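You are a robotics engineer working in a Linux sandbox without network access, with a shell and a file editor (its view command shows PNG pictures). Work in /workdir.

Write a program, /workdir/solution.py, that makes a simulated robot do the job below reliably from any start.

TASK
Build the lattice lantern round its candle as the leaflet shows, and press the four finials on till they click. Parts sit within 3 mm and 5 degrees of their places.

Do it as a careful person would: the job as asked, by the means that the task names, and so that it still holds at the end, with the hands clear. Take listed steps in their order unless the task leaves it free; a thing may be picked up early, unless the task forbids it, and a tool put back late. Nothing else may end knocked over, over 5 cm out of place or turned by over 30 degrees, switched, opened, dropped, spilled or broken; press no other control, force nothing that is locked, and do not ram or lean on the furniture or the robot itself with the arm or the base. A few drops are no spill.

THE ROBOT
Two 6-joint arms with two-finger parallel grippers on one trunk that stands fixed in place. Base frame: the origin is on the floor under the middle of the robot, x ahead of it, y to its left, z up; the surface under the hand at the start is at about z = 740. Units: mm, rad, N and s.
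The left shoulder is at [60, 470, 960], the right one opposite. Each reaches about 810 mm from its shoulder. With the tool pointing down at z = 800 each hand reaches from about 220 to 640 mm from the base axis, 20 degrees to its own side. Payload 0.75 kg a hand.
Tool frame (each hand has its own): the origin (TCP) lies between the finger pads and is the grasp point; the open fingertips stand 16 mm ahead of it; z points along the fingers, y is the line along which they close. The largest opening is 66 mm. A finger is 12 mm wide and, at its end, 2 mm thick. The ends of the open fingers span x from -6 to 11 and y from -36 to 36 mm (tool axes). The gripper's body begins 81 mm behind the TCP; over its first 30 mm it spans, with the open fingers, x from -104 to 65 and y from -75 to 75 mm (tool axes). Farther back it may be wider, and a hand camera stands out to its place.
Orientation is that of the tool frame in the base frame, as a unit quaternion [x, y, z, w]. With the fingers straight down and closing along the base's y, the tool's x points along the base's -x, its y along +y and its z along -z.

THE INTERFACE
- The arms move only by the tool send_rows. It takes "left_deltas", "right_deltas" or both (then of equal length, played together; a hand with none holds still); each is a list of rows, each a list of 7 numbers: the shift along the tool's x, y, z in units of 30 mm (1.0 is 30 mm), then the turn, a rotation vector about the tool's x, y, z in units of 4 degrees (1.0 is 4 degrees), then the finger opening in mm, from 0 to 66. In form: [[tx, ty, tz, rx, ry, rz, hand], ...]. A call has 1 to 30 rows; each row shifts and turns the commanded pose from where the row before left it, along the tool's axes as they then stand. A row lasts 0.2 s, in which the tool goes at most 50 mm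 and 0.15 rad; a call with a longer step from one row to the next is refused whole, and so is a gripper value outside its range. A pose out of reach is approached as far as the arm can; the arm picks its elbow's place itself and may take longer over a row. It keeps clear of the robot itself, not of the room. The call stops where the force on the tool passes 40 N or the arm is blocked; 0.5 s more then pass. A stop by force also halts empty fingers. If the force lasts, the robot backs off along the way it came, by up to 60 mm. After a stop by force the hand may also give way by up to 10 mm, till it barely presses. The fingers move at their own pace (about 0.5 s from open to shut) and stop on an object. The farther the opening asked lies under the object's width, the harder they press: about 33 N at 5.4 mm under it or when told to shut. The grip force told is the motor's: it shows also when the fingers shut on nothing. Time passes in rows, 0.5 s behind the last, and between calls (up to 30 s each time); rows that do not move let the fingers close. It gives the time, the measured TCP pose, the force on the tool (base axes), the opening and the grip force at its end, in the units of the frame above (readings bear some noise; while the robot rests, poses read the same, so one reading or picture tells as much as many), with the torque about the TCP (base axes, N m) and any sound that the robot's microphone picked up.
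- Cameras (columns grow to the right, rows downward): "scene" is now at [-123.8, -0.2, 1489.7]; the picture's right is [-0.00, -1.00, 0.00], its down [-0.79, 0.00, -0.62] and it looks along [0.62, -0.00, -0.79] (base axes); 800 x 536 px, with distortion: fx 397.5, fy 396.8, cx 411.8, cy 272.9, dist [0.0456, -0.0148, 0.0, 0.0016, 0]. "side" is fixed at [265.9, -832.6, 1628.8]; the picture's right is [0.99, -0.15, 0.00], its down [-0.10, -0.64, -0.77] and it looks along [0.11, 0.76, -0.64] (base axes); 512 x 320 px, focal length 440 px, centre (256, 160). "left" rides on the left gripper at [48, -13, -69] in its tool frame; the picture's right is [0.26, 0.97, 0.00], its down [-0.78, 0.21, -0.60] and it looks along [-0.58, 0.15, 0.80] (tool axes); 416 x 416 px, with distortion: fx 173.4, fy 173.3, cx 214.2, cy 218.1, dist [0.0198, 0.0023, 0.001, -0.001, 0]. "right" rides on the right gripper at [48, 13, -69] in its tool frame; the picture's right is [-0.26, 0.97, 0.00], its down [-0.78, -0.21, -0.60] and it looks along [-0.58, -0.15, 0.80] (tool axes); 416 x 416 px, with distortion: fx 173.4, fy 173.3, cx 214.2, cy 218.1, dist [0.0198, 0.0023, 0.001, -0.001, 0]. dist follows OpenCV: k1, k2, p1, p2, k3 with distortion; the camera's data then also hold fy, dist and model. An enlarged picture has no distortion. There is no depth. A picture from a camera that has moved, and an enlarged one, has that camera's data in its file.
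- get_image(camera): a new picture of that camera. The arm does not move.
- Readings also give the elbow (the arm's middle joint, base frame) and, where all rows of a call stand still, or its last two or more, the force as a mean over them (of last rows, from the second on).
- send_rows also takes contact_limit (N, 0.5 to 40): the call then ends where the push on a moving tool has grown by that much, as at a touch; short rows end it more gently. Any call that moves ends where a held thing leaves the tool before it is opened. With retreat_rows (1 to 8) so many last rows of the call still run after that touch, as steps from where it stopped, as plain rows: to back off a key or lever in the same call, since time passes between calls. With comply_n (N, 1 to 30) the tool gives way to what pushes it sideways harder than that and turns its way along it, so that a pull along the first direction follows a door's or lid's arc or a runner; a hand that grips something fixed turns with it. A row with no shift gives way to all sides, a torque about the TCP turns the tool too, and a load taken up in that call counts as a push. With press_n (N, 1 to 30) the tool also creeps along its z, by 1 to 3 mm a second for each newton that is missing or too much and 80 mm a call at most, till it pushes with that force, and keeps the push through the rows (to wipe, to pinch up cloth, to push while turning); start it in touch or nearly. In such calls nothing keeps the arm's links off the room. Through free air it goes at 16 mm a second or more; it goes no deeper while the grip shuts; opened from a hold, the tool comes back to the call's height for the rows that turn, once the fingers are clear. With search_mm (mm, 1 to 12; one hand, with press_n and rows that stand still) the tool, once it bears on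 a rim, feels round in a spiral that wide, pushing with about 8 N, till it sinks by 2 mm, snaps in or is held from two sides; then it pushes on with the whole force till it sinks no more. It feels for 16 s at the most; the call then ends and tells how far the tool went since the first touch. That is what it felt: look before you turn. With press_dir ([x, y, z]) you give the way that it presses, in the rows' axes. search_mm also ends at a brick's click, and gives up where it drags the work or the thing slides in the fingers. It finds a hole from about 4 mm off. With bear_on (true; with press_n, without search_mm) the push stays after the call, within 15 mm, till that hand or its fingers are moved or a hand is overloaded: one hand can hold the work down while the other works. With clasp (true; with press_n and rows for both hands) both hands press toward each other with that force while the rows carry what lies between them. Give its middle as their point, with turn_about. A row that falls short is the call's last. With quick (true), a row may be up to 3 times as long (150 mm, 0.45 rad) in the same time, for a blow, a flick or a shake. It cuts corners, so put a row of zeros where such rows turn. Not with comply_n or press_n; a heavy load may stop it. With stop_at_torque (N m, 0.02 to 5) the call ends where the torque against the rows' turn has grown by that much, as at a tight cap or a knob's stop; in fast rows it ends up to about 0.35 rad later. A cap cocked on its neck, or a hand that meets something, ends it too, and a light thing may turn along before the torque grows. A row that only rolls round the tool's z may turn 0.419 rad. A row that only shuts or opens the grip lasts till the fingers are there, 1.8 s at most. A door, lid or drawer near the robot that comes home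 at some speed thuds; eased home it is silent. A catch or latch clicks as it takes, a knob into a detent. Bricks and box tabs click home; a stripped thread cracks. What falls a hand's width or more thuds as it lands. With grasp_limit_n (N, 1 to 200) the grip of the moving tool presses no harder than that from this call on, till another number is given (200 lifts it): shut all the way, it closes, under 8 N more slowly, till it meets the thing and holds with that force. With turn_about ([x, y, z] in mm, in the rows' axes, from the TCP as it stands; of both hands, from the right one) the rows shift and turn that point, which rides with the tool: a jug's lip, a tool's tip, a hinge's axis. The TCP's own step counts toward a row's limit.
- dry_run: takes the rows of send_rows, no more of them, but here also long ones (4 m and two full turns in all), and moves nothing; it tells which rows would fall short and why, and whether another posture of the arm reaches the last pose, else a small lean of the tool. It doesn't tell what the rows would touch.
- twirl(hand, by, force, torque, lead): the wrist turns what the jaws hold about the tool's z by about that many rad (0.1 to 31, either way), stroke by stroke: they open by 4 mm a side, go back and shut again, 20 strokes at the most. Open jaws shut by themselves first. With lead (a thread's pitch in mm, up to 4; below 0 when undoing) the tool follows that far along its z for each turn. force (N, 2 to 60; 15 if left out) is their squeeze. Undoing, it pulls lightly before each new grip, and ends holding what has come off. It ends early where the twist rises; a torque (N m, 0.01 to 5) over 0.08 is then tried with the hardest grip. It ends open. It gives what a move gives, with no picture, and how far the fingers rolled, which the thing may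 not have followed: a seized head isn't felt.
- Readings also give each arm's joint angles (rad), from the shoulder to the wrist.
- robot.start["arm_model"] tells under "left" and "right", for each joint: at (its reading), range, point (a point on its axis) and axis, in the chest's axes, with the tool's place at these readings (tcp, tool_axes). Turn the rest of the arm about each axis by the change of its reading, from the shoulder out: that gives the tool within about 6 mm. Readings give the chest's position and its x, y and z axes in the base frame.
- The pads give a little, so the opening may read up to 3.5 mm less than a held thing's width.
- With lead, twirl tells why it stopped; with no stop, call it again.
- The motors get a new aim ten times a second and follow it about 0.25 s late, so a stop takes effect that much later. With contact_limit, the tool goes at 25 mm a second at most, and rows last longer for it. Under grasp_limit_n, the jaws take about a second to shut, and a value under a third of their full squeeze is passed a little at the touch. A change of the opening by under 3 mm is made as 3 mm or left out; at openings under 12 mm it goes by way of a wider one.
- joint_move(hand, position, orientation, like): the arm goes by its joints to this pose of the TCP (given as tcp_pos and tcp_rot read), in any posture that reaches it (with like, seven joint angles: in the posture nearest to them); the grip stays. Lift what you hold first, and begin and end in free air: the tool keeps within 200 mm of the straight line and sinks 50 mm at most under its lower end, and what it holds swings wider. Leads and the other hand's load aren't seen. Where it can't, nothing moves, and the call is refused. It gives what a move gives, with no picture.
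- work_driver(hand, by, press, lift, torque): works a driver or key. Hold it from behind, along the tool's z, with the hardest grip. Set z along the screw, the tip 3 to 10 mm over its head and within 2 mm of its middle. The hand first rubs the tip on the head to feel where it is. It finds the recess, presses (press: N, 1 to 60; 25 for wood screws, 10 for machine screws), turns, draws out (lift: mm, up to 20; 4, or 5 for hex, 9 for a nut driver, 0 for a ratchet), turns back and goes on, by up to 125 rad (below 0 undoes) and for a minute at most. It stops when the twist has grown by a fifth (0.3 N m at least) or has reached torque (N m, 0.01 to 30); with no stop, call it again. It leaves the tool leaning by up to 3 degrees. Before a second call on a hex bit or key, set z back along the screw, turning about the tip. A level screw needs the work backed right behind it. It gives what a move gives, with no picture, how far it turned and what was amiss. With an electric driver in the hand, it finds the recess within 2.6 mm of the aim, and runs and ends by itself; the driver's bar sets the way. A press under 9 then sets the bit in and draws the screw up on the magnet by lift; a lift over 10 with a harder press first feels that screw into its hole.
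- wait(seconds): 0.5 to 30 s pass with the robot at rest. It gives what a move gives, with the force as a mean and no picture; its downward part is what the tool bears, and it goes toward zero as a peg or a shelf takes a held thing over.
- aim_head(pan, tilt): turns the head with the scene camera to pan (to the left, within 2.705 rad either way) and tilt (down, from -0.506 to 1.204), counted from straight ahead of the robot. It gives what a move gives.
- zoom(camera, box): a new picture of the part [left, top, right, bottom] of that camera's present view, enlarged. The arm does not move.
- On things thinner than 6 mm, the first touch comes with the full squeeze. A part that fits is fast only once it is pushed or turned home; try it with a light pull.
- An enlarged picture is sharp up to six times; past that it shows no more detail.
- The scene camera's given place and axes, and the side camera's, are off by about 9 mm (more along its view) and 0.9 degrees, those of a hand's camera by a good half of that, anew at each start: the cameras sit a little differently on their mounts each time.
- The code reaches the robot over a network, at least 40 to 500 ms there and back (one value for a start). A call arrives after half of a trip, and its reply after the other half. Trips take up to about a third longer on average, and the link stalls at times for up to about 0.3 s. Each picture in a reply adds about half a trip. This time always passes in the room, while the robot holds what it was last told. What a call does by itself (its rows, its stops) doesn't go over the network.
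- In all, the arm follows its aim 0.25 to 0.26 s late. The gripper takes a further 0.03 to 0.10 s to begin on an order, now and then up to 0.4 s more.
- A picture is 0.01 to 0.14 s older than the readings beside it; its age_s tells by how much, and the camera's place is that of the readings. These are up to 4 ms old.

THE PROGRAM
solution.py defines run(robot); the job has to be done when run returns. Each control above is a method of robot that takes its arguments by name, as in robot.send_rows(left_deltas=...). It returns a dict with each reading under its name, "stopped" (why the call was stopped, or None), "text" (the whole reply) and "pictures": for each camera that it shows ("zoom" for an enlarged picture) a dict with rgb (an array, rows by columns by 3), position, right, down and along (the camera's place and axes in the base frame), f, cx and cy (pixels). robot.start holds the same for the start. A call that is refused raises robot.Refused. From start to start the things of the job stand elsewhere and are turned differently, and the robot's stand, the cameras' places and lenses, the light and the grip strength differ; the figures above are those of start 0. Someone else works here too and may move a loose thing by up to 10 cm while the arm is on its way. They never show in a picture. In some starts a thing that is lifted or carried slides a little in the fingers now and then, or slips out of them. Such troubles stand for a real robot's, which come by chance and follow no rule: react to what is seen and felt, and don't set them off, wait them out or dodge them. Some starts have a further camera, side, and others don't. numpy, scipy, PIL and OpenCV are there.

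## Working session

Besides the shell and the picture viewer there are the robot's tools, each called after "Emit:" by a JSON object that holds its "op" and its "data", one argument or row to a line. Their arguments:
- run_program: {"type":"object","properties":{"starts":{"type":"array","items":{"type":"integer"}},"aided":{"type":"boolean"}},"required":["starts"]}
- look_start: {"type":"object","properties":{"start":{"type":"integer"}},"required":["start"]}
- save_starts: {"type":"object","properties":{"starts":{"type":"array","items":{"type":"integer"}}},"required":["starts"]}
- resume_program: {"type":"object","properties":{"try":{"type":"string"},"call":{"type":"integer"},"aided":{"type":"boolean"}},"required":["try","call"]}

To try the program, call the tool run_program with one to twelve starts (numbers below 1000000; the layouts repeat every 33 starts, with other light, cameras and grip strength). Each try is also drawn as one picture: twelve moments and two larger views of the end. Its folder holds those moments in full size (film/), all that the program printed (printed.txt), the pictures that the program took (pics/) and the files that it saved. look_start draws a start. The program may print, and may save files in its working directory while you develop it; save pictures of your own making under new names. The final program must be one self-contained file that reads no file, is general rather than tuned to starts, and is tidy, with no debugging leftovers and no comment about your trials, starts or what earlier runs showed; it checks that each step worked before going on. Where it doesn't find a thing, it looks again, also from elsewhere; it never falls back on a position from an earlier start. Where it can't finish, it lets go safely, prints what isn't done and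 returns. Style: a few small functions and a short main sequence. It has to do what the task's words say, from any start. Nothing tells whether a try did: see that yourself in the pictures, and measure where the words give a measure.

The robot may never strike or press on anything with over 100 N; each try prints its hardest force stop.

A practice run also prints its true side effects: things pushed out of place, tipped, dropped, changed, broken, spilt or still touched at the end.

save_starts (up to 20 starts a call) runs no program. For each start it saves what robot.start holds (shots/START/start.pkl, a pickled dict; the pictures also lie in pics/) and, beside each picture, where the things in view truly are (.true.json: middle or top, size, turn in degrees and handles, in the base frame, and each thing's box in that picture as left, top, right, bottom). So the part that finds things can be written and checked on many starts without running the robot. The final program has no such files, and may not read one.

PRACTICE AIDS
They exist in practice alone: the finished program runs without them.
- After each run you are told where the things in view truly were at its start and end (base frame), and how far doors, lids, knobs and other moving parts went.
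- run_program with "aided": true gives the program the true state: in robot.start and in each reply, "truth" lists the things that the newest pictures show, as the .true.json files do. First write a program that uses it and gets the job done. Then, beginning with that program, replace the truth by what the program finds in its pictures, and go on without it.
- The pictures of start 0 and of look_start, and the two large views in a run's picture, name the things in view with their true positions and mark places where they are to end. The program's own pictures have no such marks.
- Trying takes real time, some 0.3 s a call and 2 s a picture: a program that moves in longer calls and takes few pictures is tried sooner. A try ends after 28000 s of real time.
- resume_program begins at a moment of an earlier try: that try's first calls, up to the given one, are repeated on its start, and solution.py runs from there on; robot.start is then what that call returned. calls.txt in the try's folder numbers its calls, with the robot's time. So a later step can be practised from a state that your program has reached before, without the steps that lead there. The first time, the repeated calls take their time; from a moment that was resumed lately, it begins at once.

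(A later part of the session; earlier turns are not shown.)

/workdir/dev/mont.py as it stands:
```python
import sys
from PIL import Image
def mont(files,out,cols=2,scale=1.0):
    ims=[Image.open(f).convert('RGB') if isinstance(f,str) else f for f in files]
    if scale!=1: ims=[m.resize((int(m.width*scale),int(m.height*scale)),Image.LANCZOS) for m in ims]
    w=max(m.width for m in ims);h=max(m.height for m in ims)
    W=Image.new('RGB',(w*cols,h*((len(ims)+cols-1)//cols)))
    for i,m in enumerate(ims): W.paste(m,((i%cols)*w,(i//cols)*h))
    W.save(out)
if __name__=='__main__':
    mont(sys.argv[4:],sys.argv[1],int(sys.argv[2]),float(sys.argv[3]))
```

```bash
cd /workdir; cat src/70_handle.py src/90_main.py src/98_debug.py; cat dev/tr.sh dev/tc.sh
```

```text
# ---------------------------------------------------------------- taking and putting

def sight(bench, arm, thing):
    """The pose of a thing as this arm reckons it, from its hand's camera; a rack is matched with its parts."""
    group, sigma = [thing], PROPPED if thing.shape is CROWN else ON_TABLE
    if thing.state == "racked":
        group = [part for part in bench.all(thing.shape) if part.state == "racked"] + bench.all(RACKS[thing.shape][0])
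        sigma = spread(2.5, 2.5, 2, 0.4, 0.4, 0.4)
    body, known = [(part.shape, part.pose) for part in group], [*arm.body(), *bench.placed(*group)]
    view, pivot = arm.view(corners_of([(thing.shape, thing.pose)]), 15), pose(middle_of([(thing.shape, thing.pose)]))
    move, quality, _ = match([view], body, pivot, sigma, known)
    trace("sight", thing.shape.name, quality, to_twist(inv(pivot) @ move @ pivot) / spread(1, 1, 1, 1, 1, 1))
    snap("sight", view, moved(move, body), known)
    if quality < 0.38:
        raise Trouble(f"the {thing.shape.name} is not where it was")
    return move @ thing.pose


def holds(move):
    return move.arm.opening == 0 and max(move.how.width - 4.5, 2) < move.arm.width < move.how.opening - 2


def grasp(bench, move):
    """Closes the hand on a thing; gives the thing's pose in the hand."""
    arm, thing = move.arm, move.thing
    arm.grip(move.how.opening)
    travel(arm, thing.pose @ move.grip @ shift(z=-STAND_OFF), obstacles(bench))
    where = sight(bench, arm, thing)
    arm.line(where @ move.grip @ shift(z=-14))
    arm.line(where @ move.grip, 5)
    arm.settle(where @ move.grip)
    hold = inv(arm.tool()) @ where
    arm.grip(0)
    trace("grasp", arm.width, to_twist(hold @ move.grip) / spread(1, 1, 1, 1, 1, 1))
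    if not holds(move):
        raise Trouble(f"the fingers did not close on the {thing.shape.name}")
    return shift(y=-(hold @ move.grip)[1, 3]) @ hold


def refine(view, body, pivot, sigma, cover):
    """Matches a body to a view: by a small move, unless one of up to about two sigma fits clearly better."""
    near, far = (match([view], body, pivot, doubt, cover) for doubt in (np.minimum(sigma, SLIGHT), sigma + SLIGHT / 3))
    return far if far[1] > near[1] + 0.04 else near


SLIGHT = spread(1.2, 1.2, 1.2, 0.5, 1, 0.5)
PADS = shift(z=11)
# How far the seat, the part in the fingers and the watching camera may be from where they are thought to be.
DOUBTS = np.r_[spread(4, 4, 1.2, 0.4, 0.4, 1.5), spread(2, 0.3, 2, 0.6, 6, 0.6), spread(2, 2, 2, 0.5, 0.5, 0.5)]
BIAS = np.diag(spread(0.12, 0.12, 0.12, 0.08, 0.08, 0.08) ** 2)  # what even a perfect match may be off by


class Load:
    """A part in a hand, on its way to a goal. Poses are as that arm reckons them: the offset leads there
    from the bench's frame, the skew from the other arm's, and the hold is the part's pose in the hand."""

    def __init__(self, bench, move):
        self.bench, self.arm, self.shape = bench, move.arm, move.thing.shape
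        self.foot = (0, 0, -15 if self.shape is POST else 0)
        self.first_hold, self.slips = grasp(bench, move), np.zeros((3, 6))
        self.aim_at(move.thing.pose)

    def aim_at(self, goal):
        """Notes the things that the part goes into at its goal, how deep, and where its foot enters."""
        self.goal, self.seat, self.depth = goal, [], 0
        x, y, z = apply(inv(self.bench.base.pose), goal[:3, 3])
        if max(abs(x), abs(y)) < 75 and z > 15:
            self.seat, self.depth = self.bench.all("built"), HANDLING[self.shape].depth
        elif any(apart(slot, goal)[0] < 8 for slot in self.bench.slots(self.shape)):
            self.seat, self.depth = self.bench.all(RACKS[self.shape][0], "racked"), 15 if self.shape is POST else 30
        self.mouth = shift(z=self.depth) @ goal @ pose(self.foot)
        self.correct(self.slips * [[-1], [0], [-1]])

    def correct(self, step):
        self.slips += step.reshape(3, 6)
        self.offset, slid, self.skew = (pivot @ from_twist(slip) @ inv(pivot)
                                        for pivot, slip in zip((self.mouth, PADS, self.mouth), self.slips))
        self.hold = slid @ self.first_hold

    def over(self, height, aside=(0, 0)):
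        """The tool pose that puts the part so far over its goal."""
        return shift(*aside, height) @ self.offset @ self.goal @ inv(self.hold)

    def miss(self):
        """How far the part's foot is from its goal sideways and upward, and how much the part is tilted."""
        now, goal = self.arm.tool() @ self.hold, self.offset @ self.goal
        way = apply(now, self.foot) - apply(goal, self.foot)
        return np.hypot(*way[:2]), way[2], np.linalg.norm(now[:3, 2] - goal[:3, 2])

    def told(self):  # trace
        now, goal = self.arm.tool() @ self.hold, self.offset @ self.goal  # trace
        return np.r_[apply(now, self.foot) - apply(goal, self.foot), to_twist(now @ inv(goal))[3:] / DEG]  # trace

    def watch(self):
        """Brings the other hand's camera to where it sees the most of the part; gives the arms that see it."""
        def merit(eye):
            rays = (points - eye) / np.linalg.norm(points - eye, axis=1, keepdims=True)
            return ConvexHull(np.vstack([rays, [0, 0, 0]])).volume * in_sight(eye, points, cover).mean() ** 2

        watcher, cover = self.arm.other, self.arm.body() + self.bench.placed()
        points = apply(self.arm.tool() @ self.hold, self.shape.points[self.shape.points[:, 2] < 50])
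        swept = [part for down in np.linspace(0, self.depth + 14, 3)
                 for part in moved(shift(z=-down), self.arm.body() + self.arm.holding())]
        options = lookouts(watcher, [self.mouth[:3, 3]], (110, 240), obstacles(self.bench) + swept, 4000, 1.35, 20)[:80]
        self.arm.relax()
        for q in sorted(options, key=lambda q: -merit(watcher.camera(q)[:3, 3]))[:3]:
            with contextlib.suppress(Trouble):
                travel(watcher, watcher.tool(q), obstacles(self.bench))
                watcher.relax()
                trace("watch", len(options), watcher.camera()[:3, 3] - self.mouth[:3, 3], q)
                return [watcher, self.arm]
        return [self.arm]

    def look(self, eyes):
        """Corrects offset, hold and skew by these arms' pictures; tells whether part and seat were both seen."""
        arm, region = self.arm, abs(corners_of([(self.shape, np.eye(4))])).max(0) * [1, 1, 0] + [30, 30, 45]
        views = [eye.view(apply(self.mouth, list(itertools.product(*zip(region, -region))))) for eye in eyes]
        known, pull_back, seen = np.diag(DOUBTS ** -2), -self.slips.ravel() / DOUBTS ** 2, [not self.seat, False]
        for (eye, view), k in itertools.product(zip(eyes, views), (0, 1)):
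            bodies = [moved(self.offset, [(thing.shape, thing.pose) for thing in self.seat]), arm.holding()]
            cover = (bodies[1 - k] + arm.body() + moved(self.skew, arm.other.body())
                     + moved(self.offset, self.bench.placed(*self.seat)))
            pivot, effect = (self.offset @ self.mouth, arm.tool() @ PADS)[k], np.eye(6, 18, 6 * k)
            if eye is not arm:
                effect[:, 12:], view.pose = -carried(self.mouth, pivot), self.skew @ eye.camera()
            sigma = np.sqrt(np.diag(effect @ inv(known) @ effect.T))
            move, quality, information = refine(view, bodies[k], pivot, sigma, cover)
            trace("   refine", "holder " if eye is arm else "watcher", ("seat", "part")[k], quality, to_twist(inv(pivot) @ move @ pivot) / spread(1, 1, 1, 1, 1, 1))
            if quality > FOUND:
                weight = effect.T @ np.linalg.solve(np.eye(6) + information @ BIAS, information)
                known, seen[k] = known + weight @ effect, True
                self.correct(np.linalg.solve(known, weight @ to_twist(inv(pivot) @ move @ pivot)))
        self.correct(np.linalg.solve(known, pull_back))
        for eye, view in zip(eyes, views): view.pose = (np.eye(4) if eye is arm else self.skew) @ eye.camera(); snap("look", view, arm.holding() + moved(self.offset, [(t.shape, t.pose) for t in self.seat]), arm.body() + moved(self.skew, arm.other.body()))  # trace
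        trace("   slips", *(self.slips / spread(1, 1, 1, 1, 1, 1)).round(1))
        return all(seen)

    def enters(self, eyes, aside):
        """Lowers the part from over its goal; tells whether it has gone in, a wide part with all its corners."""
        start = self.over(self.depth + 3, aside)
        self.arm.line(start, 3)
        self.arm.settle(start, apply(self.hold, self.foot), (0.6, 0.6, 2))
        trace("over", self.told())
        self.arm.line(self.over(max(self.depth - 7, 0), aside), 2, free=False)
        trace("down", self.depth - 7, self.told(), self.arm.reply[self.arm.side + "_force"])
        if self.miss()[1] > self.depth - 1.8 or self.shape not in (PANE, CROWN):
            return self.miss()[1] < self.depth - 1.8
        self.look(eyes)
        trace("entered", self.told())
        sideways, height, tilt = self.miss()
        return sideways < 2.5 and height + 50 * tilt < self.depth - 1.2

    def slides_down(self):
        for height in np.linspace(self.depth - 7, 0, (self.depth + 22) // 30 + 1)[1:]:
            self.arm.line(self.over(height), 2 if self.depth < 30 else 6, free=False)
            trace("down", round(height), self.told(), self.arm.reply[self.arm.side + "_force"])
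            if self.miss()[1] > height + 7:
                return False
        return True

    def press_home(self, eyes):
        """Presses the part down, a finial until it clicks; tells whether it is seated."""
        for force in (8, 13, 18, 23, 28, 32) if self.shape is FINIAL else (4, 9):
            self.arm.press(self.over(0), apply(self.hold, self.foot), force)
            trace("pressed", force, self.told(), self.arm.reply[self.arm.side + "_force"])
            if self.arm.clicked if self.shape is FINIAL else self.miss()[1] < 1.5:
                break
        self.arm.relax()
        if self.shape is FINIAL:
            return self.arm.clicked
        self.look(eyes)
        trace("seen", self.told())
        return self.miss()[1] < min(self.depth / 2, 6) and self.miss()[2] < 3 * DEG

    def insert(self, beside):
        """Tries until the part has gone into its place, with a new look and a slightly other aim each time."""
        eyes = self.watch()
        for attempt in range(20):
            if not self.look(eyes):
                raise Trouble(f"the {self.shape.name} and its place cannot be seen")
            if attempt == 0 and any(beside):
                self.arm.line(self.over(self.depth + 6, beside), 5)
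            aside = 0.2 * np.sqrt(max(attempt - 3, 0)) * np.array([np.cos(2.4 * attempt), np.sin(2.4 * attempt)])
            if self.enters(eyes, aside) and self.slides_down() and self.press_home(eyes):
                return
            self.lift(self.depth + 8)
        raise Trouble(f"the {self.shape.name} does not go in")

    def lift(self, height):
        """Draws the part straight up, if it is at its goal, until it is so high over it."""
        sideways, above, _ = self.miss()
        if sideways < 25 and above < height:
            self.arm.line(shift(z=height - above) @ self.arm.tool() if sideways > 8 else self.over(height), 6, free=False)

    def put(self, goal):
        """Carries the part to a goal; a pane arrives beside the posts' dowels, which leave it little room."""
        self.aim_at(goal)
        beside = goal[:2, 1] * np.sign(goal[:3, 1] @ (self.arm.shoulder - goal[:3, 3])) * (22 if self.depth > 100 else 0)
        travel(self.arm, self.over(self.depth + 14, beside), obstacles(self.bench))
        if self.seat:
            self.insert(beside)
        else:
            self.look([self.arm])
            self.arm.line(self.over(4), 4)
            self.arm.line(self.over(-0.5), 2, free=False)

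    def put_back(self, origin):
        """Returns the part to where it was, or at least lowers it until it rests on something."""
        try:
            self.lift(self.depth + 12)
            park(self.arm.other, self.bench)
            self.put(origin)
        except Trouble:
            height = np.inf
            while self.arm.tool()[2, 3] < height - 3:
                height = self.arm.tool()[2, 3]
                self.arm.line(shift(z=-8) @ self.arm.tool(), 3, free=False)


def carry(bench, move):
    """Takes a part to its goal."""
    arm, thing, origin, load = move.arm, move.thing, move.thing.pose, Load(bench, move)
    thing.state, arm.load, arm.clicked = "held", load, False
    try:
        load.lift(max(LIFT, load.depth + 12))
        load.put(move.goal)
    except Trouble as trouble:
        trace("TROUBLE", trouble, move.arm.width)
        if holds(move):
            load.put_back(origin)
        else:
            load.goal = min(origin, move.goal, key=lambda place: apart(place, arm.tool() @ load.hold)[0])
        raise
    finally:
        thing.pose, thing.state, thing.clicked, arm.load = load.goal, "put", arm.clicked, None


def slide_base(bench, move):
    arm = move.arm
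    hold = grasp(bench, move)
    path = np.array(slide_path(arm.tool() @ hold, move.goal))
    arm.follow(arm.joints_for(shift(z=3) @ path @ inv(hold)), 10, free=False)
    arm.line(shift(z=-0.5) @ move.goal @ inv(hold), 3, free=False)
    bench.base.pose = move.goal


def perform(bench, move):
    """Makes a move and takes the hand away. Whether it worked, the next survey shows."""
    arm = move.arm
    try:
        (slide_base if move.thing is bench.base else carry)(bench, move)
    except Trouble as trouble:
        print(f"Moving the {move.thing.shape.name}: {trouble}.")
    arm.relax()
    arm.grip(move.how.opening)
    with contextlib.suppress(Trouble):
        arm.line(arm.tool() @ shift(z=-STAND_OFF), 10, free=False)
    park(arm.other, bench)
    park(arm, bench)


# ---------------------------------------------------------------- the job

def look_around(bench, arms, shape):
    """Searches with the hands' cameras for a part that the head's does not show."""
    for x, y in itertools.product((0.8, 0.25), (0.15, 0.5, 0.85)):
        arm, spot = arms[y < 0.6], np.r_[bench.low + (x, y) * (bench.high - bench.low), TABLE]
        options = lookouts(arm, [spot], (200, 240), obstacles(bench))
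        if len(options):
            travel(arm, arm.tool(options[arm.camera(options)[:, 2, 2].argmin()]), obstacles(bench))
            bench.search_missing(arm, arm.view(), arm.body())
            park(arm, bench)
        if any(thing.state != "built" for thing in bench.all(shape)):
            return
    raise Trouble(f"a {shape.name} was not found")


def bring_base_near(bench, arms):
    """Clears the way and slides the base to where the hands reach all round it."""
    for _ in range(12):
        move = choose_site(bench, arms)
        path = slide_path(bench.base.pose, move.goal)
        blocking = in_the_way(bench, path)
        if blocking:
            keep_free = [(BASE, where) for where in path] + [(Shape().block(110, 0, 22), move.goal)]
            perform(bench, next_move(bench, arms, blocking[:1], [move.goal @ SEATS[blocking[0].shape][0]], keep_free))
        else:
            perform(bench, move)
        bench.survey()
        distance, angle = apart(bench.base.pose, move.goal)
        if distance < 12 and angle < 8 * DEG:
            return
    raise Trouble("the base could not be brought near")


def assemble(bench, arms, shape):
    """Fills all seats of one kind of part."""
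    for _ in range(6 + 3 * len(SEATS[shape])):
        if not bench.free_seats(shape):
            return
        checkpoint(bench.robot, bench, arms)
        if all(thing.state == "built" for thing in bench.all(shape)):
            look_around(bench, arms, shape)
        parts = [thing for thing in bench.all(shape) if thing.state != "built"]
        perform(bench, next_move(bench, arms, parts, bench.free_seats(shape)))
        bench.survey()
    raise Trouble(f"a {shape.name} could not be put in its place")


def run(robot):
    robot = Counted(robot); SNAPS[0] = 0  # trace
    arms, left_to_do = [Arm(robot, side) for side in ("left", "right")], list(SEATS)
    arms[0].other, arms[1].other = arms[::-1]
    try:
        if RESUME:  # trace
            bench, arms = restore(robot, RESUME)  # trace
            for shape in SEATS: assemble(bench, arms, shape)  # trace
            return print("DONE")  # trace
        for arm in arms:
            clear_the_view(arm)
        bench = Bench(robot)
        bench.find_fixtures()
        bench.survey()
        for arm in arms:
            arm.errors[6:9] = arms[0].errors[6:9]
            calibrate(arm, bench)
            park(arm, bench)
        bench.survey()
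        bring_base_near(bench, arms)
        while left_to_do:
            assemble(bench, arms, left_to_do[0])
            del left_to_do[0]
        print("The lantern is built.")
    except Trouble as trouble:
        print(f"Stopped: {trouble}. Not done: {', '.join(shape.name for shape in left_to_do)}.")


SNAPS = [0]


def trace(*values):
    with np.printoptions(precision=2, suppress=True, linewidth=200):
        with open("trace.txt", "a") if "Counted" in globals() and "NoRobot" not in globals() else contextlib.nullcontext() as f:
            say(*[round(float(v), 2) if isinstance(v, (float, np.floating)) else v for v in values], file=f)


say = print


def print(*values, **options):
    say(*values, **options)
    if "NoRobot" not in globals(): trace("PRINT", *values)


def snap(name, view, placed, cover=()):
    SNAPS[0] += 1
    im = np.uint8(view.image)[..., ::-1].copy()
    scale = max(1, 800 // max(im.shape))
    im = cv2.resize(im, None, fx=scale, fy=scale, interpolation=cv2.INTER_CUBIC)
    for i, (shape, where) in enumerate(placed):
        for u in (view.project(view.edges(shape, where, [*placed[:i], *placed[i + 1:], *cover])[0]) + .5) * scale - .5:
            cv2.circle(im, (int(round(u[0] * 8)), int(round(u[1] * 8))), 9, (0, 255, 0) if i == 0 else (255, 255, 0), -1, cv2.LINE_AA, 3)
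    cv2.imwrite(f"s{SNAPS[0]:03d}_{name}.jpg", im)
    trace(f"      [s{SNAPS[0]:03d}]")
#!/bin/bash
# tr.sh run from-pattern lines : condensed trace
grep -v -e settle -e FORCE -e creep /workdir/runs/$1/trace.txt | awk -v p="$2" '$0~p{f=1} f' | sed -E 's/ +/ /g; s/\[ /[/g; s/ \]/]/g' | awk '/^ \[s[0-9]+\]/{printf "%s", $0; next} {printf "\n%s", $0}' | head -${3:-60} | cut -c1-170; echo
#!/bin/bash
# tc.sh run from-pattern lines : very condensed trace
/workdir/dev/tr.sh $1 "$2" 5000 | grep -v -e '^search' -e "^ slips" -e 'refine holder' | awk '/^ refine watcher seat/{printf "%s", " | S " $4 " " $5 " " $6 " " $7; next} /^ refine watcher part/{print " P " $4,$5,$6,$7,$9; next} /^over/{printf "%s", "  over " $2 " " $3 " " $4; next} /^down/{printf "%s", " d" $2 " " $3 " " $4 " " $5 " F" $11; next} {print}' | cut -c1-230 | head -${3:-60}
```

Emit:
{"op": "run_program", "data": {
  "starts": [48,66,73]
}}

```text
start 48: the program ran to its end; ended at 2109 s after 822 calls; force stops 0; side effects: none; picture: runs/024_start48/film.png
truly, at the start (base frame, mm): lantern base middle [553.0, -3.0, 754.0], turned 156.0 degrees; brass candle socket middle [367.0, -125.0, 751.0], turned -159.0 degrees; battery candle middle [367.0, 124.0, 774.0], turned -52.0 degrees; grooved post middle [441.0, 145.0, 830.0], turned -90.0 degrees; grooved post middle [497.0, 145.0, 830.0], turned -90.0 degrees; grooved post middle [553.0, 145.0, 830.0], turned -90.0 degrees; grooved post middle [609.0, 145.0, 830.0], turned -90.0 degrees; lattice pane middle [444.0, -180.0, 810.0], turned -90.0 degrees; lattice pane middle [498.0, -180.0, 810.0], turned -90.0 degrees; lattice pane middle [552.0, -180.0, 810.0], turned -90.0 degrees; lattice pane middle [606.0, -180.0, 810.0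], turned -90.0 degrees; crown frame middle [620.0, 253.0, 754.0], turned -3.0 degrees; lattice grille middle [373.0, 255.0, 757.0], turned -83.0 degrees; finial middle [416.0, -281.0, 749.0], turned 144.0 degrees; finial middle [413.0, -330.0, 749.0], turned -32.0 degrees; finial middle [492.0, -294.0, 749.0], turned 94.0 degrees
truly, at the end (base frame, mm): lantern base middle [385.0, 21.0, 754.0], turned -167.0 degrees; brass candle socket middle [385.0, 22.0, 773.0], turned -117.0 degrees; battery candle middle [386.0, 22.0, 800.0], turned -99.0 degrees; grooved post middle [450.0, -19.0, 832.0], turned 103.0 degrees; grooved post middle [425.0, 87.0, 832.0], turned -167.0 degrees; grooved post middle [345.0, -43.0, 832.0], turned 13.0 degrees; grooved post middle [320.0, 62.0, 832.0], turned -77.0 degrees; lattice pane middle [397.0, -31.0, 826.0], turned -167.0 degrees; lattice pane middle [332.0, 9.0, 826.0], turned -77.0 degrees; lattice pane middle [438.0, 34.0, 826.0], turned -77.0 degrees; lattice pane middle [373.0, 74.0, 826.0], turned -167.0 degrees; crown frame middle [385.0, 21.0, 899.0], turned -77.0 degrees; lattice grille middle [373.0, 255.0, 757.0], turned -83.0 degrees; finial middle [425.0, 86.0, 919.0], turned -152.0 degrees; finial middle [345.0, -43.0, 919.0], turned -168.0 degrees; finial middle [320.0, 62.0, 919.0], turned -168.0 degrees
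Stopped: a finial was not found. Not done: finial, grille.

start 66: the program ran to its end; ended at 3757 s after 1450 calls; force stops 0; side effects: none; picture: runs/024_start66/film.png
truly, at the start (base frame, mm): lantern base middle [576.0, 92.0, 754.0], turned -99.0 degrees; brass candle socket middle [409.0, 171.0, 751.0], turned 29.0 degrees; battery candle middle [364.0, -32.0, 774.0], turned 42.0 degrees; grooved post middle [441.0, 245.0, 830.0], turned -90.0 degrees; grooved post middle [497.0, 245.0, 830.0], turned -90.0 degrees; grooved post middle [553.0, 245.0, 830.0], turned -90.0 degrees; grooved post middle [609.0, 245.0, 830.0], turned -90.0 degrees; lattice pane middle [444.0, -80.0, 810.0], turned -90.0 degrees; lattice pane middle [498.0, -80.0, 810.0], turned -90.0 degrees; lattice pane middle [552.0, -80.0, 810.0], turned -90.0 degrees; lattice pane middle [606.0, -80.0, 810.0], turned -90.0 degrees; crown frame middle [580.0, 390.0, 755.0], turned -158.0 degrees; lattice grille middle [353.0, 380.0, 757.0], turned -102.0 degrees; finial middle [458.0, -222.0, 749.0], turned -135.0 degrees; finial middle [380.0, 56.0, 749.0], turned 72.0 degrees; finial middle [433.0, 20.0, 749.0], turned 81.0 degrees
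truly, at the end (base frame, mm): lantern base middle [392.0, 88.0, 754.0], turned -88.0 degrees; brass candle socket middle [393.0, 88.0, 773.0], turned -74.0 degrees; battery candle middle [393.0, 87.0, 800.0], turned -32.0 degrees; grooved post middle [448.0, 36.0, 832.0], turned 92.0 degrees; grooved post middle [444.0, 144.0, 832.0], turned -180.0 degrees; grooved post middle [340.0, 32.0, 832.0], turned 2.0 degrees; grooved post middle [336.0, 140.0, 832.0], turned -89.0 degrees; lattice pane middle [390.0, 142.0, 826.0], turned 2.0 degrees; lattice pane middle [338.0, 87.0, 826.0], turned -88.0 degrees; lattice pane middle [394.0, 34.0, 826.0], turned -178.0 degrees; lattice pane middle [630.0, -84.0, 777.0], turned -81.0 degrees; crown frame middle [580.0, 390.0, 755.0], turned -158.0 degrees; lattice grille middle [353.0, 380.0, 757.0], turned -102.0 degrees; finial middle [458.0, -222.0, 749.0], turned -135.0 degrees; finial middle [348.0, 270.0, 749.0], turned -37.0 degrees; finial middle [453.0, 405.0, 749.0], turned -37.0 degrees
Moving the pane: the pane does not go in.
Moving the pane: the pane does not go in.
Stopped: a pane was not found. Not done: pane, crown, finial, grille.

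start 73: the program ran to its end; ended at 3162 s after 1203 calls; force stops 1, the hardest at 44 N; side effects: none; picture: runs/024_start73/film.png
truly, at the start (base frame, mm): lantern base middle [464.0, 102.0, 754.0], turned 96.0 degrees; brass candle socket middle [298.0, 25.0, 751.0], turned 45.0 degrees; battery candle middle [425.0, 334.0, 774.0], turned 117.0 degrees; grooved post middle [391.0, 245.0, 830.0], turned -90.0 degrees; grooved post middle [447.0, 245.0, 830.0], turned -90.0 degrees; grooved post middle [503.0, 245.0, 830.0], turned -90.0 degrees; grooved post middle [559.0, 245.0, 830.0], turned -90.0 degrees; lattice pane middle [394.0, -80.0, 810.0], turned -90.0 degrees; lattice pane middle [448.0, -80.0, 810.0], turned -90.0 degrees; lattice pane middle [502.0, -80.0, 810.0], turned -90.0 degrees; lattice pane middle [556.0, -80.0, 810.0], turned -90.0 degrees; crown frame middle [550.0, 424.0, 754.0], turned 91.0 degrees; lattice grille middle [355.0, 470.0, 758.0], turned -101.0 degrees; finial middle [617.0, -79.0, 749.0], turned -142.0 degrees; finial middle [311.0, -59.0, 749.0], turned -99.0 degrees; finial middle [512.0, -174.0, 749.0], turned 52.0 degrees
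truly, at the end (base frame, mm): lantern base middle [338.0, 98.0, 754.0], turned 87.0 degrees; brass candle socket middle [338.0, 98.0, 773.0], turned 57.0 degrees; battery candle middle [337.0, 81.0, 802.0], turned -53.0 degrees; grooved post middle [281.0, 47.0, 832.0], turned -3.0 degrees; grooved post middle [389.0, 41.0, 832.0], turned 87.0 degrees; grooved post middle [395.0, 149.0, 832.0], turned 177.0 degrees; grooved post middle [287.0, 155.0, 832.0], turned -93.0 degrees; lattice pane middle [341.0, 152.0, 826.0], turned -3.0 degrees; lattice pane middle [284.0, 102.0, 826.0], turned -93.0 degrees; lattice pane middle [335.0, 44.0, 826.0], turned 177.0 degrees; lattice pane middle [392.0, 95.0, 826.0], turned -93.0 degrees; crown frame middle [338.0, 98.0, 899.0], turned 177.0 degrees; lattice grille middle [355.0, 470.0, 758.0], turned -101.0 degrees; finial middle [389.0, -239.0, 749.0], turned -45.0 degrees; finial middle [287.0, 155.0, 919.0], turned -79.0 degrees; finial middle [389.0, 41.0, 919.0], turned -79.0 degrees
Moving the finial: the right hand is held back.
Moving the finial: the right hand is held back.
Moving the finial: the right hand is held back.
Moving the finial: the right hand is held back.
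Moving the finial: the right hand is held back.
Moving the finial: the right hand is held back.
Moving the finial: the right hand is held back.
Moving the finial: the right hand is held back.
Moving the finial: the right hand is held back.
Moving the finial: the right hand is held back.
Moving the finial: the right hand is held back.
Moving the finial: the right hand is held back.
Moving the finial: the right hand is held back.
Stopped: a finial could not be put in its place. Not done: finial, grille.
```

```bash
cd /workdir; ls runs/024_start48 | grep -v '^s[0-9]' | head -40; grep -n -e plan -e PRINT -e CHECK -e TROUBLE -e HEARD runs/024_start48/trace.txt | cut -c1-150
```

```text
calls.txt
ck114.pkl
ck147.pkl
ck179.pkl
ck252.pkl
ck335.pkl
ck381.pkl
ck416.pkl
ck459.pkl
ck498.pkl
ck539.pkl
ck588.pkl
ck634.pkl
ck669.pkl
ck709.pkl
ck750.pkl
ck788.pkl
film
film.png
pics
printed.txt
solution.py
trace.txt
57:plan candle 2.0 0 1 0.0 left 10.0
86:CHECKPOINT 114 ['bas']
87:plan socket 0.78 0 0 0.78 right 20.0
121:CHECKPOINT 147 ['bas', 'soc']
122:plan candle 0.0 0 0 0.0 left 10.0
159:CHECKPOINT 179 ['bas', 'soc', 'can']
160:plan post 1.87 0 0 0.97 left 20.0
259:CHECKPOINT 252 ['pos', 'bas', 'soc', 'can']
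260:plan post 0.9 0 0 0.0 left 10.0
396:CHECKPOINT 335 ['pos', 'pos', 'bas', 'soc', 'can']
397:plan post 0.88 0 1 0.59 left 30.0
452:CHECKPOINT 381 ['pos', 'pos', 'pos', 'bas', 'soc', 'can']
453:plan post 0.29 0 0 0.29 left 30.0
492:CHECKPOINT 416 ['pos', 'pos', 'pos', 'pos', 'bas', 'soc', 'can']
493:plan pane 3.26 2 0 1.5 right 49.0
548:CHECKPOINT 459 ['pos', 'pos', 'pos', 'pos', 'pan', 'bas', 'soc', 'can']
549:plan pane 1.75 0 2 0.08 right 21.0
600:CHECKPOINT 498 ['pos', 'pos', 'pos', 'pos', 'pan', 'pan', 'bas', 'soc', 'can']
601:plan pane 1.66 1 0 1.57 right 42.0
657:CHECKPOINT 539 ['pos', 'pos', 'pos', 'pos', 'pan', 'pan', 'pan', 'bas', 'soc', 'can']
658:plan pane 0.09 0 0 0.09 right 21.0
728:CHECKPOINT 588 ['pos', 'pos', 'pos', 'pos', 'pan', 'pan', 'pan', 'pan', 'bas', 'soc', 'can']
729:plan crown 0.31 0 0 0.31 left 30.0
803:CHECKPOINT 634 ['pos', 'pos', 'pos', 'pos', 'pan', 'pan', 'pan', 'pan', 'bas', 'cro', 'soc', 'can']
804:plan finial 4.71 0 1 1.35 right 50.0
826:HEARD  snap
836:CHECKPOINT 669 ['pos', 'pos', 'pos', 'pos', 'pan', 'pan', 'pan', 'pan', 'bas', 'cro', 'soc', 'can']
837:plan finial 3.35 2 2 1.11 right 60.0
862:HEARD  snap
874:CHECKPOINT 709 ['pos', 'pos', 'pos', 'pos', 'pan', 'pan', 'pan', 'pan', 'bas', 'cro', 'soc', 'can']
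875:plan finial 2.24 0 0 1.08 right 50.0
900:HEARD  snap
912:CHECKPOINT 750 ['pos', 'pos', 'pos', 'pos', 'pan', 'pan', 'pan', 'pan', 'bas', 'cro', 'soc', 'can', 'fin']
913:plan finial 1.17 0 2 1.17 right 60.0
936:HEARD  snap
947:CHECKPOINT 788 ['pos', 'pos', 'pos', 'pos', 'pan', 'pan', 'pan', 'pan', 'bas', 'cro', 'soc', 'can', 'fin', 'fin']
975:PRINT Stopped: a finial was not found. Not done: finial, grille.
```

View /workdir/runs/024_start48/film.png

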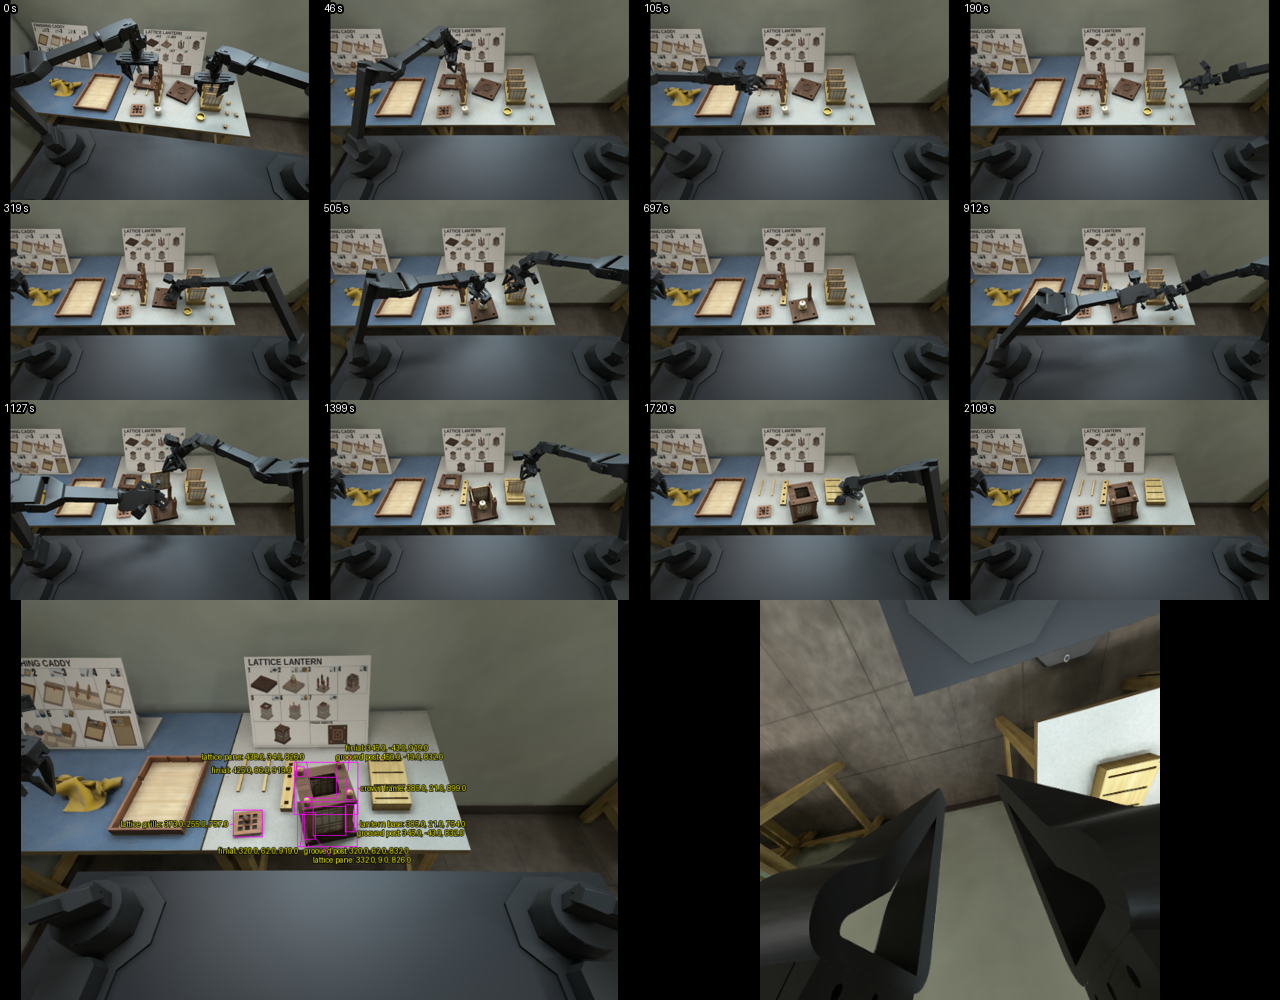

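```bash
cd /workdir; dev/tr.sh 024_start48 "plan crown" 200
```

```text
plan crown 0.31 0 0 0.31 left 30.0
sight crown 0.74 [-4.68 0.02 2.6 -0.09 -0.11 0.28] [s111]
grasp 33.2 [-0.27 0.52 0.58 -0.09 0.09 -0.05]
watch 80 [-8.38 -134.84 113.07] [0.69 0.42 1.32 0.71 1.1 -0.59]
 refine watcher seat 0.52 [0.93 0.03 -0.81 -0.07 -0.05 0.05]
 refine watcher part 0.71 [0.76 0.36 -0.27 0.11 0.01 -0.07]
 refine holder seat 0.46 [-0.35 -0.12 0.13 -0.05 0.03 -0.06]
 refine holder part 0.59 [-0.14 -1.19 0.14 -0.07 -0.17 -0.26] [s112] [s113]
 slips [1.1 -1. -0.4 -0. -0.1 0.1] [0.5 -0.6 0.1 0.2 -0.3 -0.4] [0.3 -1. 0.5 0. -0. 0.1]
over [0.21 0.29 27.2 0. -0.12 -0.06]
down 18 [-0.6 -1.01 19.56 -0.56 0.12 0.26] [-0.3, -0.3, 2.8]
 refine watcher seat 0.46 [-0.07 0.38 0.34 -0.11 -0.07 0.03]
 refine watcher part 0.68 [-0.18 0.03 -0.52 1.27 4.7 0.03]
 refine holder seat 0.35 [-0.59 -0.4 0.3 -0.06 0.01 -0.23]
 refine holder part 0.65 [-0.3 -0.68 0.13 0.32 -0.34 -0.29] [s114] [s115]
 slips [1.8 -0.7 -0.3 0. -0.2 0.5] [-0. -0.8 -0.3 1.1 4.1 -0.8] [0.9 -1.2 0.2 0.2 -0.1 0.5]
entered [-0.59 0.5 20.56 3.62 1.97 -0.24]
 refine watcher seat 0.45 [0.07 -0.59 -0.09 -0.02 -0.05 0.14]
 refine watcher part 0.68 [0.06 0.25 0. 0.29 0.65 -0.15]
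 refine holder seat 0.44 [-0.73 -0.2 -0.13 -0.01 0.05 -0.19]
 refine holder part 0.65 [-0.54 -0.26 0.31 0.02 -0.01 -0.13] [s116] [s117]
 slips [1.7 -1.5 -0.5 0.1 -0.1 0.3] [-0.1 -0.7 -0.3 1.4 4.7 -0.9] [0.8 -1.2 0.1 0.2 0. 0.3]
over [0.26 0.12 26.82 -0.04 0.08 0.08]
down 18 [-1.24 0.53 17.16 -0.13 0.07 -0.23] [0.9, -0.6, 0.6]
 refine watcher seat 0.47 [-0.28 0.17 0.11 0.02 -0.15 0.01]
 refine watcher part 0.7 [-0.01 0.04 0.45 0.19 0.25 0.07]
 refine holder seat 0.35 [-0.71 -0.29 0.07 -0.06 0.07 -0.14]
 refine holder part 0.61 [0. -0.28 -0.25 0.01 -0.13 -0.13] [s118] [s119]
 slips [1.5 -1.1 -0.2 0.1 -0.2 0.5] [-0.1 -0.6 -0.1 1.3 4.7 -1.] [0.8 -1.1 0.1 0.3 0. 0.5]
entered [-0.81 0.73 16.75 0.08 -0.07 -0.29]
down 0 [-0.75 -0.83 0.51 -0.27 0. -0.25] [0.9, 0.4, 2.2]
pressed 4 [-0.69 -0.53 0.47 -0.15 -0.03 -0.28] [-0.6, 1.2, 5.9]
 refine watcher seat 0.49 [0.52 -0.23 0.61 -0.06 0.06 0.05]
 refine watcher part 0.71 [0.34 0.19 0.66 0.02 0.15 0.06]
 refine holder seat 0.47 [-0.32 -0.88 1.16 0.1 0.11 -0.11]
 refine holder part 0.6 [0.08 -0.11 -0.01 0.06 -0.02 -0.02] [s120] [s121]
 slips [1.9 -2.1 1. 0.1 -0.1 0.5] [-0.1 -0.7 -0.2 1.3 4.9 -0.9] [0.5 -1.6 0.6 0.3 0. 0.3]
seen [0.15 0.6 -0.5 -0.1 -0.06 -0.41]
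refit True post 0.61 [-0.18 0.01 0.13 0. 0.02 -0.04] [s122]
refit True crown 0.71 [0.29 0.07 -0.22 -0.08 0.09 -0.43] [s123]
CHECKPOINT 634 ['pos', 'pos', 'pos', 'pos', 'pan', 'pan', 'pan', 'pan', 'bas', 'cro', 'soc', 'can']
plan finial 4.71 0 1 1.35 right 50.0
sight finial 0.63 [0.17 -0.38 0.57 -0. 0.01 1.41] [s124]
grasp 16.9 [-0.25 0.24 -0.45 -0.03 0.3 0.24]
watch 80 [32.04 51.65 200.3] [0.51 0.45 1.03 0.39 1.61 1.77]
 refine watcher seat 0.58 [-1.75 -1.97 -0.18 0.19 0.01 0.19]
 refine watcher part 0.82 [0.31 -0.21 -0.53 -0.01 0.08 0.01]
 refine holder seat 0.56 [1.24 0.45 -0.14 0.03 -0.17 -0.09]
 refine holder part 0.56 [-0.42 0.05 0.03 -0.03 0. 0.03] [s125] [s126]
 slips [0.1 -1. -0.2 0.1 -0.1 0.1] [-0.2 0.1 0.6 -0. -0.6 0.] [1.8 0.9 -0. -0. -0.1 -0.1]
over [0.24 0.53 14.6 0.28 0.07 -0.1]
down 4 [1.21 0.99 6.46 0.77 -0.08 -0.41] [-0.3, 0.2, 1.3]
down 0 [1.2 0.32 1.88 0.33 -0.39 -0.09] [-0.2, -1.7, 2.8]
pressed 8 [0.62 0.75 1.49 0.5 -0.16 -0.12] [-1.3, -2.9, 9.5]
HEARD snap
pressed 13 [0.39 0.49 0.68 0.53 0.08 -0.26] [0.7, -1.1, 13.0]
refit True post 0.63 [-0.14 0.01 0.01 0. -0.02 -0.08] [s127]
refit True finial 0.35 [0.01 0.22 0.34 0.01 -0.09 -0.] [s128]
search finial [746.84 -58.39 749.] 0.51 0.47
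search finial [607.42 125.36 749.04] 0.4 0.93
search finial [644.38 227.32 749.21] 0.15 0.23
search finial [607. 111. 740.] 0.0 0.84
CHECKPOINT 669 ['pos', 'pos', 'pos', 'pos', 'pan', 'pan', 'pan', 'pan', 'bas', 'cro', 'soc', 'can']
plan finial 3.35 2 2 1.11 right 60.0
sight finial 0.52 [0.33 0.86 0.73 0.02 0.02 -0.87] [s129]
grasp 16.9 [0.62 0.37 -0.43 -0.12 0.17 0.01]
watch 80 [40.56 46.32 163.5] [0.74 0.66 0.79 0.41 1.83 0.06]
 refine watcher seat 0.51 [-2.22 -2.24 0.9 0.19 -0.29 0.4]
 refine watcher part 0.81 [0.48 -0.29 -1.07 -0.01 0.81 0.01]
 refine holder seat 0.53 [0.79 0.8 -0.49 0.01 -0.07 -0.24]
 refine holder part 0.41 [-0.62 0.08 0. -0.01 -0.02 0.] [s130] [s131]
 slips [-0.5 -0.8 -0.2 0.1 -0.2 0.2] [1.1 0.1 0.1 -0. -0. 0.] [1.6 1.3 -1.1 -0.1 0.1 -0.2]
over [0.21 -0.05 14.75 0.14 0.06 -0.02]
down 4 [0.16 -0.23 3.41 0.1 0.17 -0.3] [0.7, -0.8, 1.5]
down 0 [0.09 0.39 1.6 0.25 -0.04 -0.16] [-0.3, -0.5, 1.7]
pressed 8 [0.32 0.02 1.12 0.23 -0.14 -0.17] [-0.5, -2.1, 10.7]
HEARD snap
pressed 13 [0.1 -0.34 0.04 0.3 0.07 -0.36] [-0.8, 1.2, 14.3]
refit True post 0.62 [0.03 0.02 0.05 -0.01 0.01 0.04] [s132]
refit True finial 0.4 [0.03 0.07 0. 0.09 -0.15 0.] [s133]
search finial [746.83 -58.39 749.] 0.51 0.47
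search finial [747.79 11.67 748.99] 0.69 0.46
search finial [607.84 125.04 748.79] 0.4 0.93
search finial [641.19 227.57 749.26] 0.29 0.21
search finial [607. 111. 740.] 0.0 0.85
search finial [622.47 225.92 740.18] 0.1 0.14
CHECKPOINT 709 ['pos', 'pos', 'pos', 'pos', 'pan', 'pan', 'pan', 'pan', 'bas', 'cro', 'soc', 'can']
plan finial 2.24 0 0 1.08 right 50.0
sight finial 0.59 [1.75 -1.16 0.17 -0.01 -0.03 -0.62] [s134]
grasp 16.9 [-0.3 0.4 -0.45 -0.03 0.09 -0.15]
watch 80 [14.61 79.71 150.63] [0.68 0.45 1.24 0.46 1.1 2.45]
 refine watcher seat 0.54 [-1.43 0.15 0.53 -0.06 0.07 0.4]
 refine watcher part 0.58 [-0.09 0.98 -0.52 -0.01 -0.01 0.]
 refine holder seat 0.53 [-0.24 0.41 -0.33 0.09 -0.04 0.04]
 refine holder part 0.6 [0.72 0.32 0.22 0.01 -0.83 -0.02] [s135] [s136]
 slips [-1.2 -0.4 -0.3 0.1 -0. 0.4] [0.1 0.3 -0.3 -0. -0.1 0.] [0.3 -0.6 -0.8 0.1 -0.1 0.]
over [-0.3 -0.41 12.17 -0.5 0.55 -0.25]
down 4 [-0.33 0.79 2.04 0.32 0.13 -0.16] [2.3, 0.5, 1.1]
down 0 [-0.18 0.43 1.99 0.21 0. 0.02] [-5.0, -1.9, 1.8]
pressed 8 [0.22 1.11 1.69 0.54 -0.05 -0.18] [0.8, 0.2, 11.8]
pressed 13 [0.1 -0.41 -0.49 0.03 -0.12 0.01] [-1.7, -0.4, 12.7]
pressed 18 [0.54 -0.55 -0.8 -0.05 -0.24 -0.04] [0.6, 0.9, 17.3]
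pressed 23 [0.32 -1.28 -0.62 -0.32 -0.51 0.18] [-2.4, -0.2, 19.9]
pressed 28 [0.44 -1.16 -0.73 -0.3 -0.64 0.23] [0.8, 0.7, 25.5]
HEARD snap
pressed 32 [0.57 -1.13 -1.02 -0.38 -0.73 0.23] [1.1, 0.8, 29.4]
refit True post 0.61 [0.12 -0.05 0.09 0.01 0.05 -0.04] [s137]
refit True finial 0.64 [0.02 -0.01 -0.09 -0.27 -0.09 -0.] [s138]
search finial [746.84 -58.39 749.] 0.51 0.48
search finial [607.9 125.09 748.8] 0.39 0.92
search finial [620.11 219.77 749.03] 0.13 0.29
search finial [624.86 228.71 749.09] 0.11 0.17
search finial [607. 111. 740.] 0.0 0.85
search finial [621.66 225.22 740.06] 0.08 0.24
CHECKPOINT 750 ['pos', 'pos', 'pos', 'pos', 'pan', 'pan', 'pan', 'pan', 'bas', 'cro', 'soc', 'can', 'fin']
plan finial 1.17 0 2 1.17 right 60.0
sight finial 0.56 [1.6 -0.28 0.44 0.01 -0.05 1.02] [s139]
grasp 16.9 [-0.13 0.67 0.52 0. -0.25 0.15]
watch 80 [-11.79 36.72 182.45] [0.91 0.51 0.95 0.21 1.45 1.63]
 refine watcher seat 0.48 [-0.65 -1.96 0.97 0.21 -0.26 0.12]
 refine watcher part 0.69 [0.28 -0.62 -0.52 0.01 0.01 -0.]
 refine holder seat 0.52 [0.57 0.35 -0.54 0.01 -0.17 0.19]
 refine holder part 0.58 [-0.13 0.34 0.17 0.02 -0.53 -0.06] [s140] [s141]
 slips [0.2 -0.7 -0.3 0.1 -0.2 0.3] [-0. 0.2 0.1 -0. -0.1 0.] [0.9 1.2 -1. -0.1 0.1 0.1]
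over [0.2 0.14 14.89 0.45 0.06 -0.11]
down 4 [-0.19 -0.48 2.08 0.07 0.14 0.05] [0.1, -0.3, 2.0]
down 0 [0.09 1.03 1.94 0.34 -0.12 0.3] [-0.3, -2.5, 3.1]
pressed 8 [0.68 0.56 1.71 0.42 -0.32 0.03] [-0.2, -0.4, 11.3]
HEARD snap
pressed 13 [0.63 -0.72 0.45 0.03 -0.1 -0.15] [-1.1, -0.5, 14.0]
refit True post 0.62 [-0.03 0.01 0. 0.03 0. -0.04] [s142]
refit True finial 0.61 [0.04 -0.01 0.08 -0.15 -0.19 0.] [s143]
search finial [746.84 -58.39 749.] 0.51 0.47
search finial [748.22 11.71 748.65] 0.68 0.48
search finial [607.17 125.05 749.01] 0.4 0.92
search finial [633.36 215.76 749.15] 0.17 0.15
search finial [607. 108. 740.] 0.0 0.88
CHECKPOINT 788 ['pos', 'pos', 'pos', 'pos', 'pan', 'pan', 'pan', 'pan', 'bas', 'cro', 'soc', 'can', 'fin', 'fin']
search finial [741.35 8.88 748.79] 0.19 0.0
search finial [630.79 312.95 749.03] 0.27 0.07
search finial [653.93 222.47 749.57] 0.27 0.15
search finial [628.97 217.3 749.66] 0.27 0.05
search finial [578.97 222.87 749.28] 0.2 0.2
search finial [554.98 222.7 749.5] 0.25 0.19
search finial [621.41 219.41 740.36] 0.08 0.11
search finial [647.22 225.15 740.43] 0.16 0.21
search finial [568.31 219.19 740.46] 0.08 0.08
search finial [601.32 219.37 740.43] 0.11 0.08
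PRINT Stopped: a finial was not found. Not done: finial, grille.
```

```bash
cd /workdir; r=runs/024_start48; python dev/mont.py pics/a.png 4 0.45 $r/s128_refit.jpg $r/s133_refit.jpg $r/s138_refit.jpg $r/s143_refit.jpg $r/s125_look.jpg $r/s126_look.jpg $r/s135_look.jpg $r/s136_look.jpg $r/s142_refit.jpg $r/s114_look.jpg $r/s115_look.jpg $r/s124_sight.jpg
```

```text
(no output)
```

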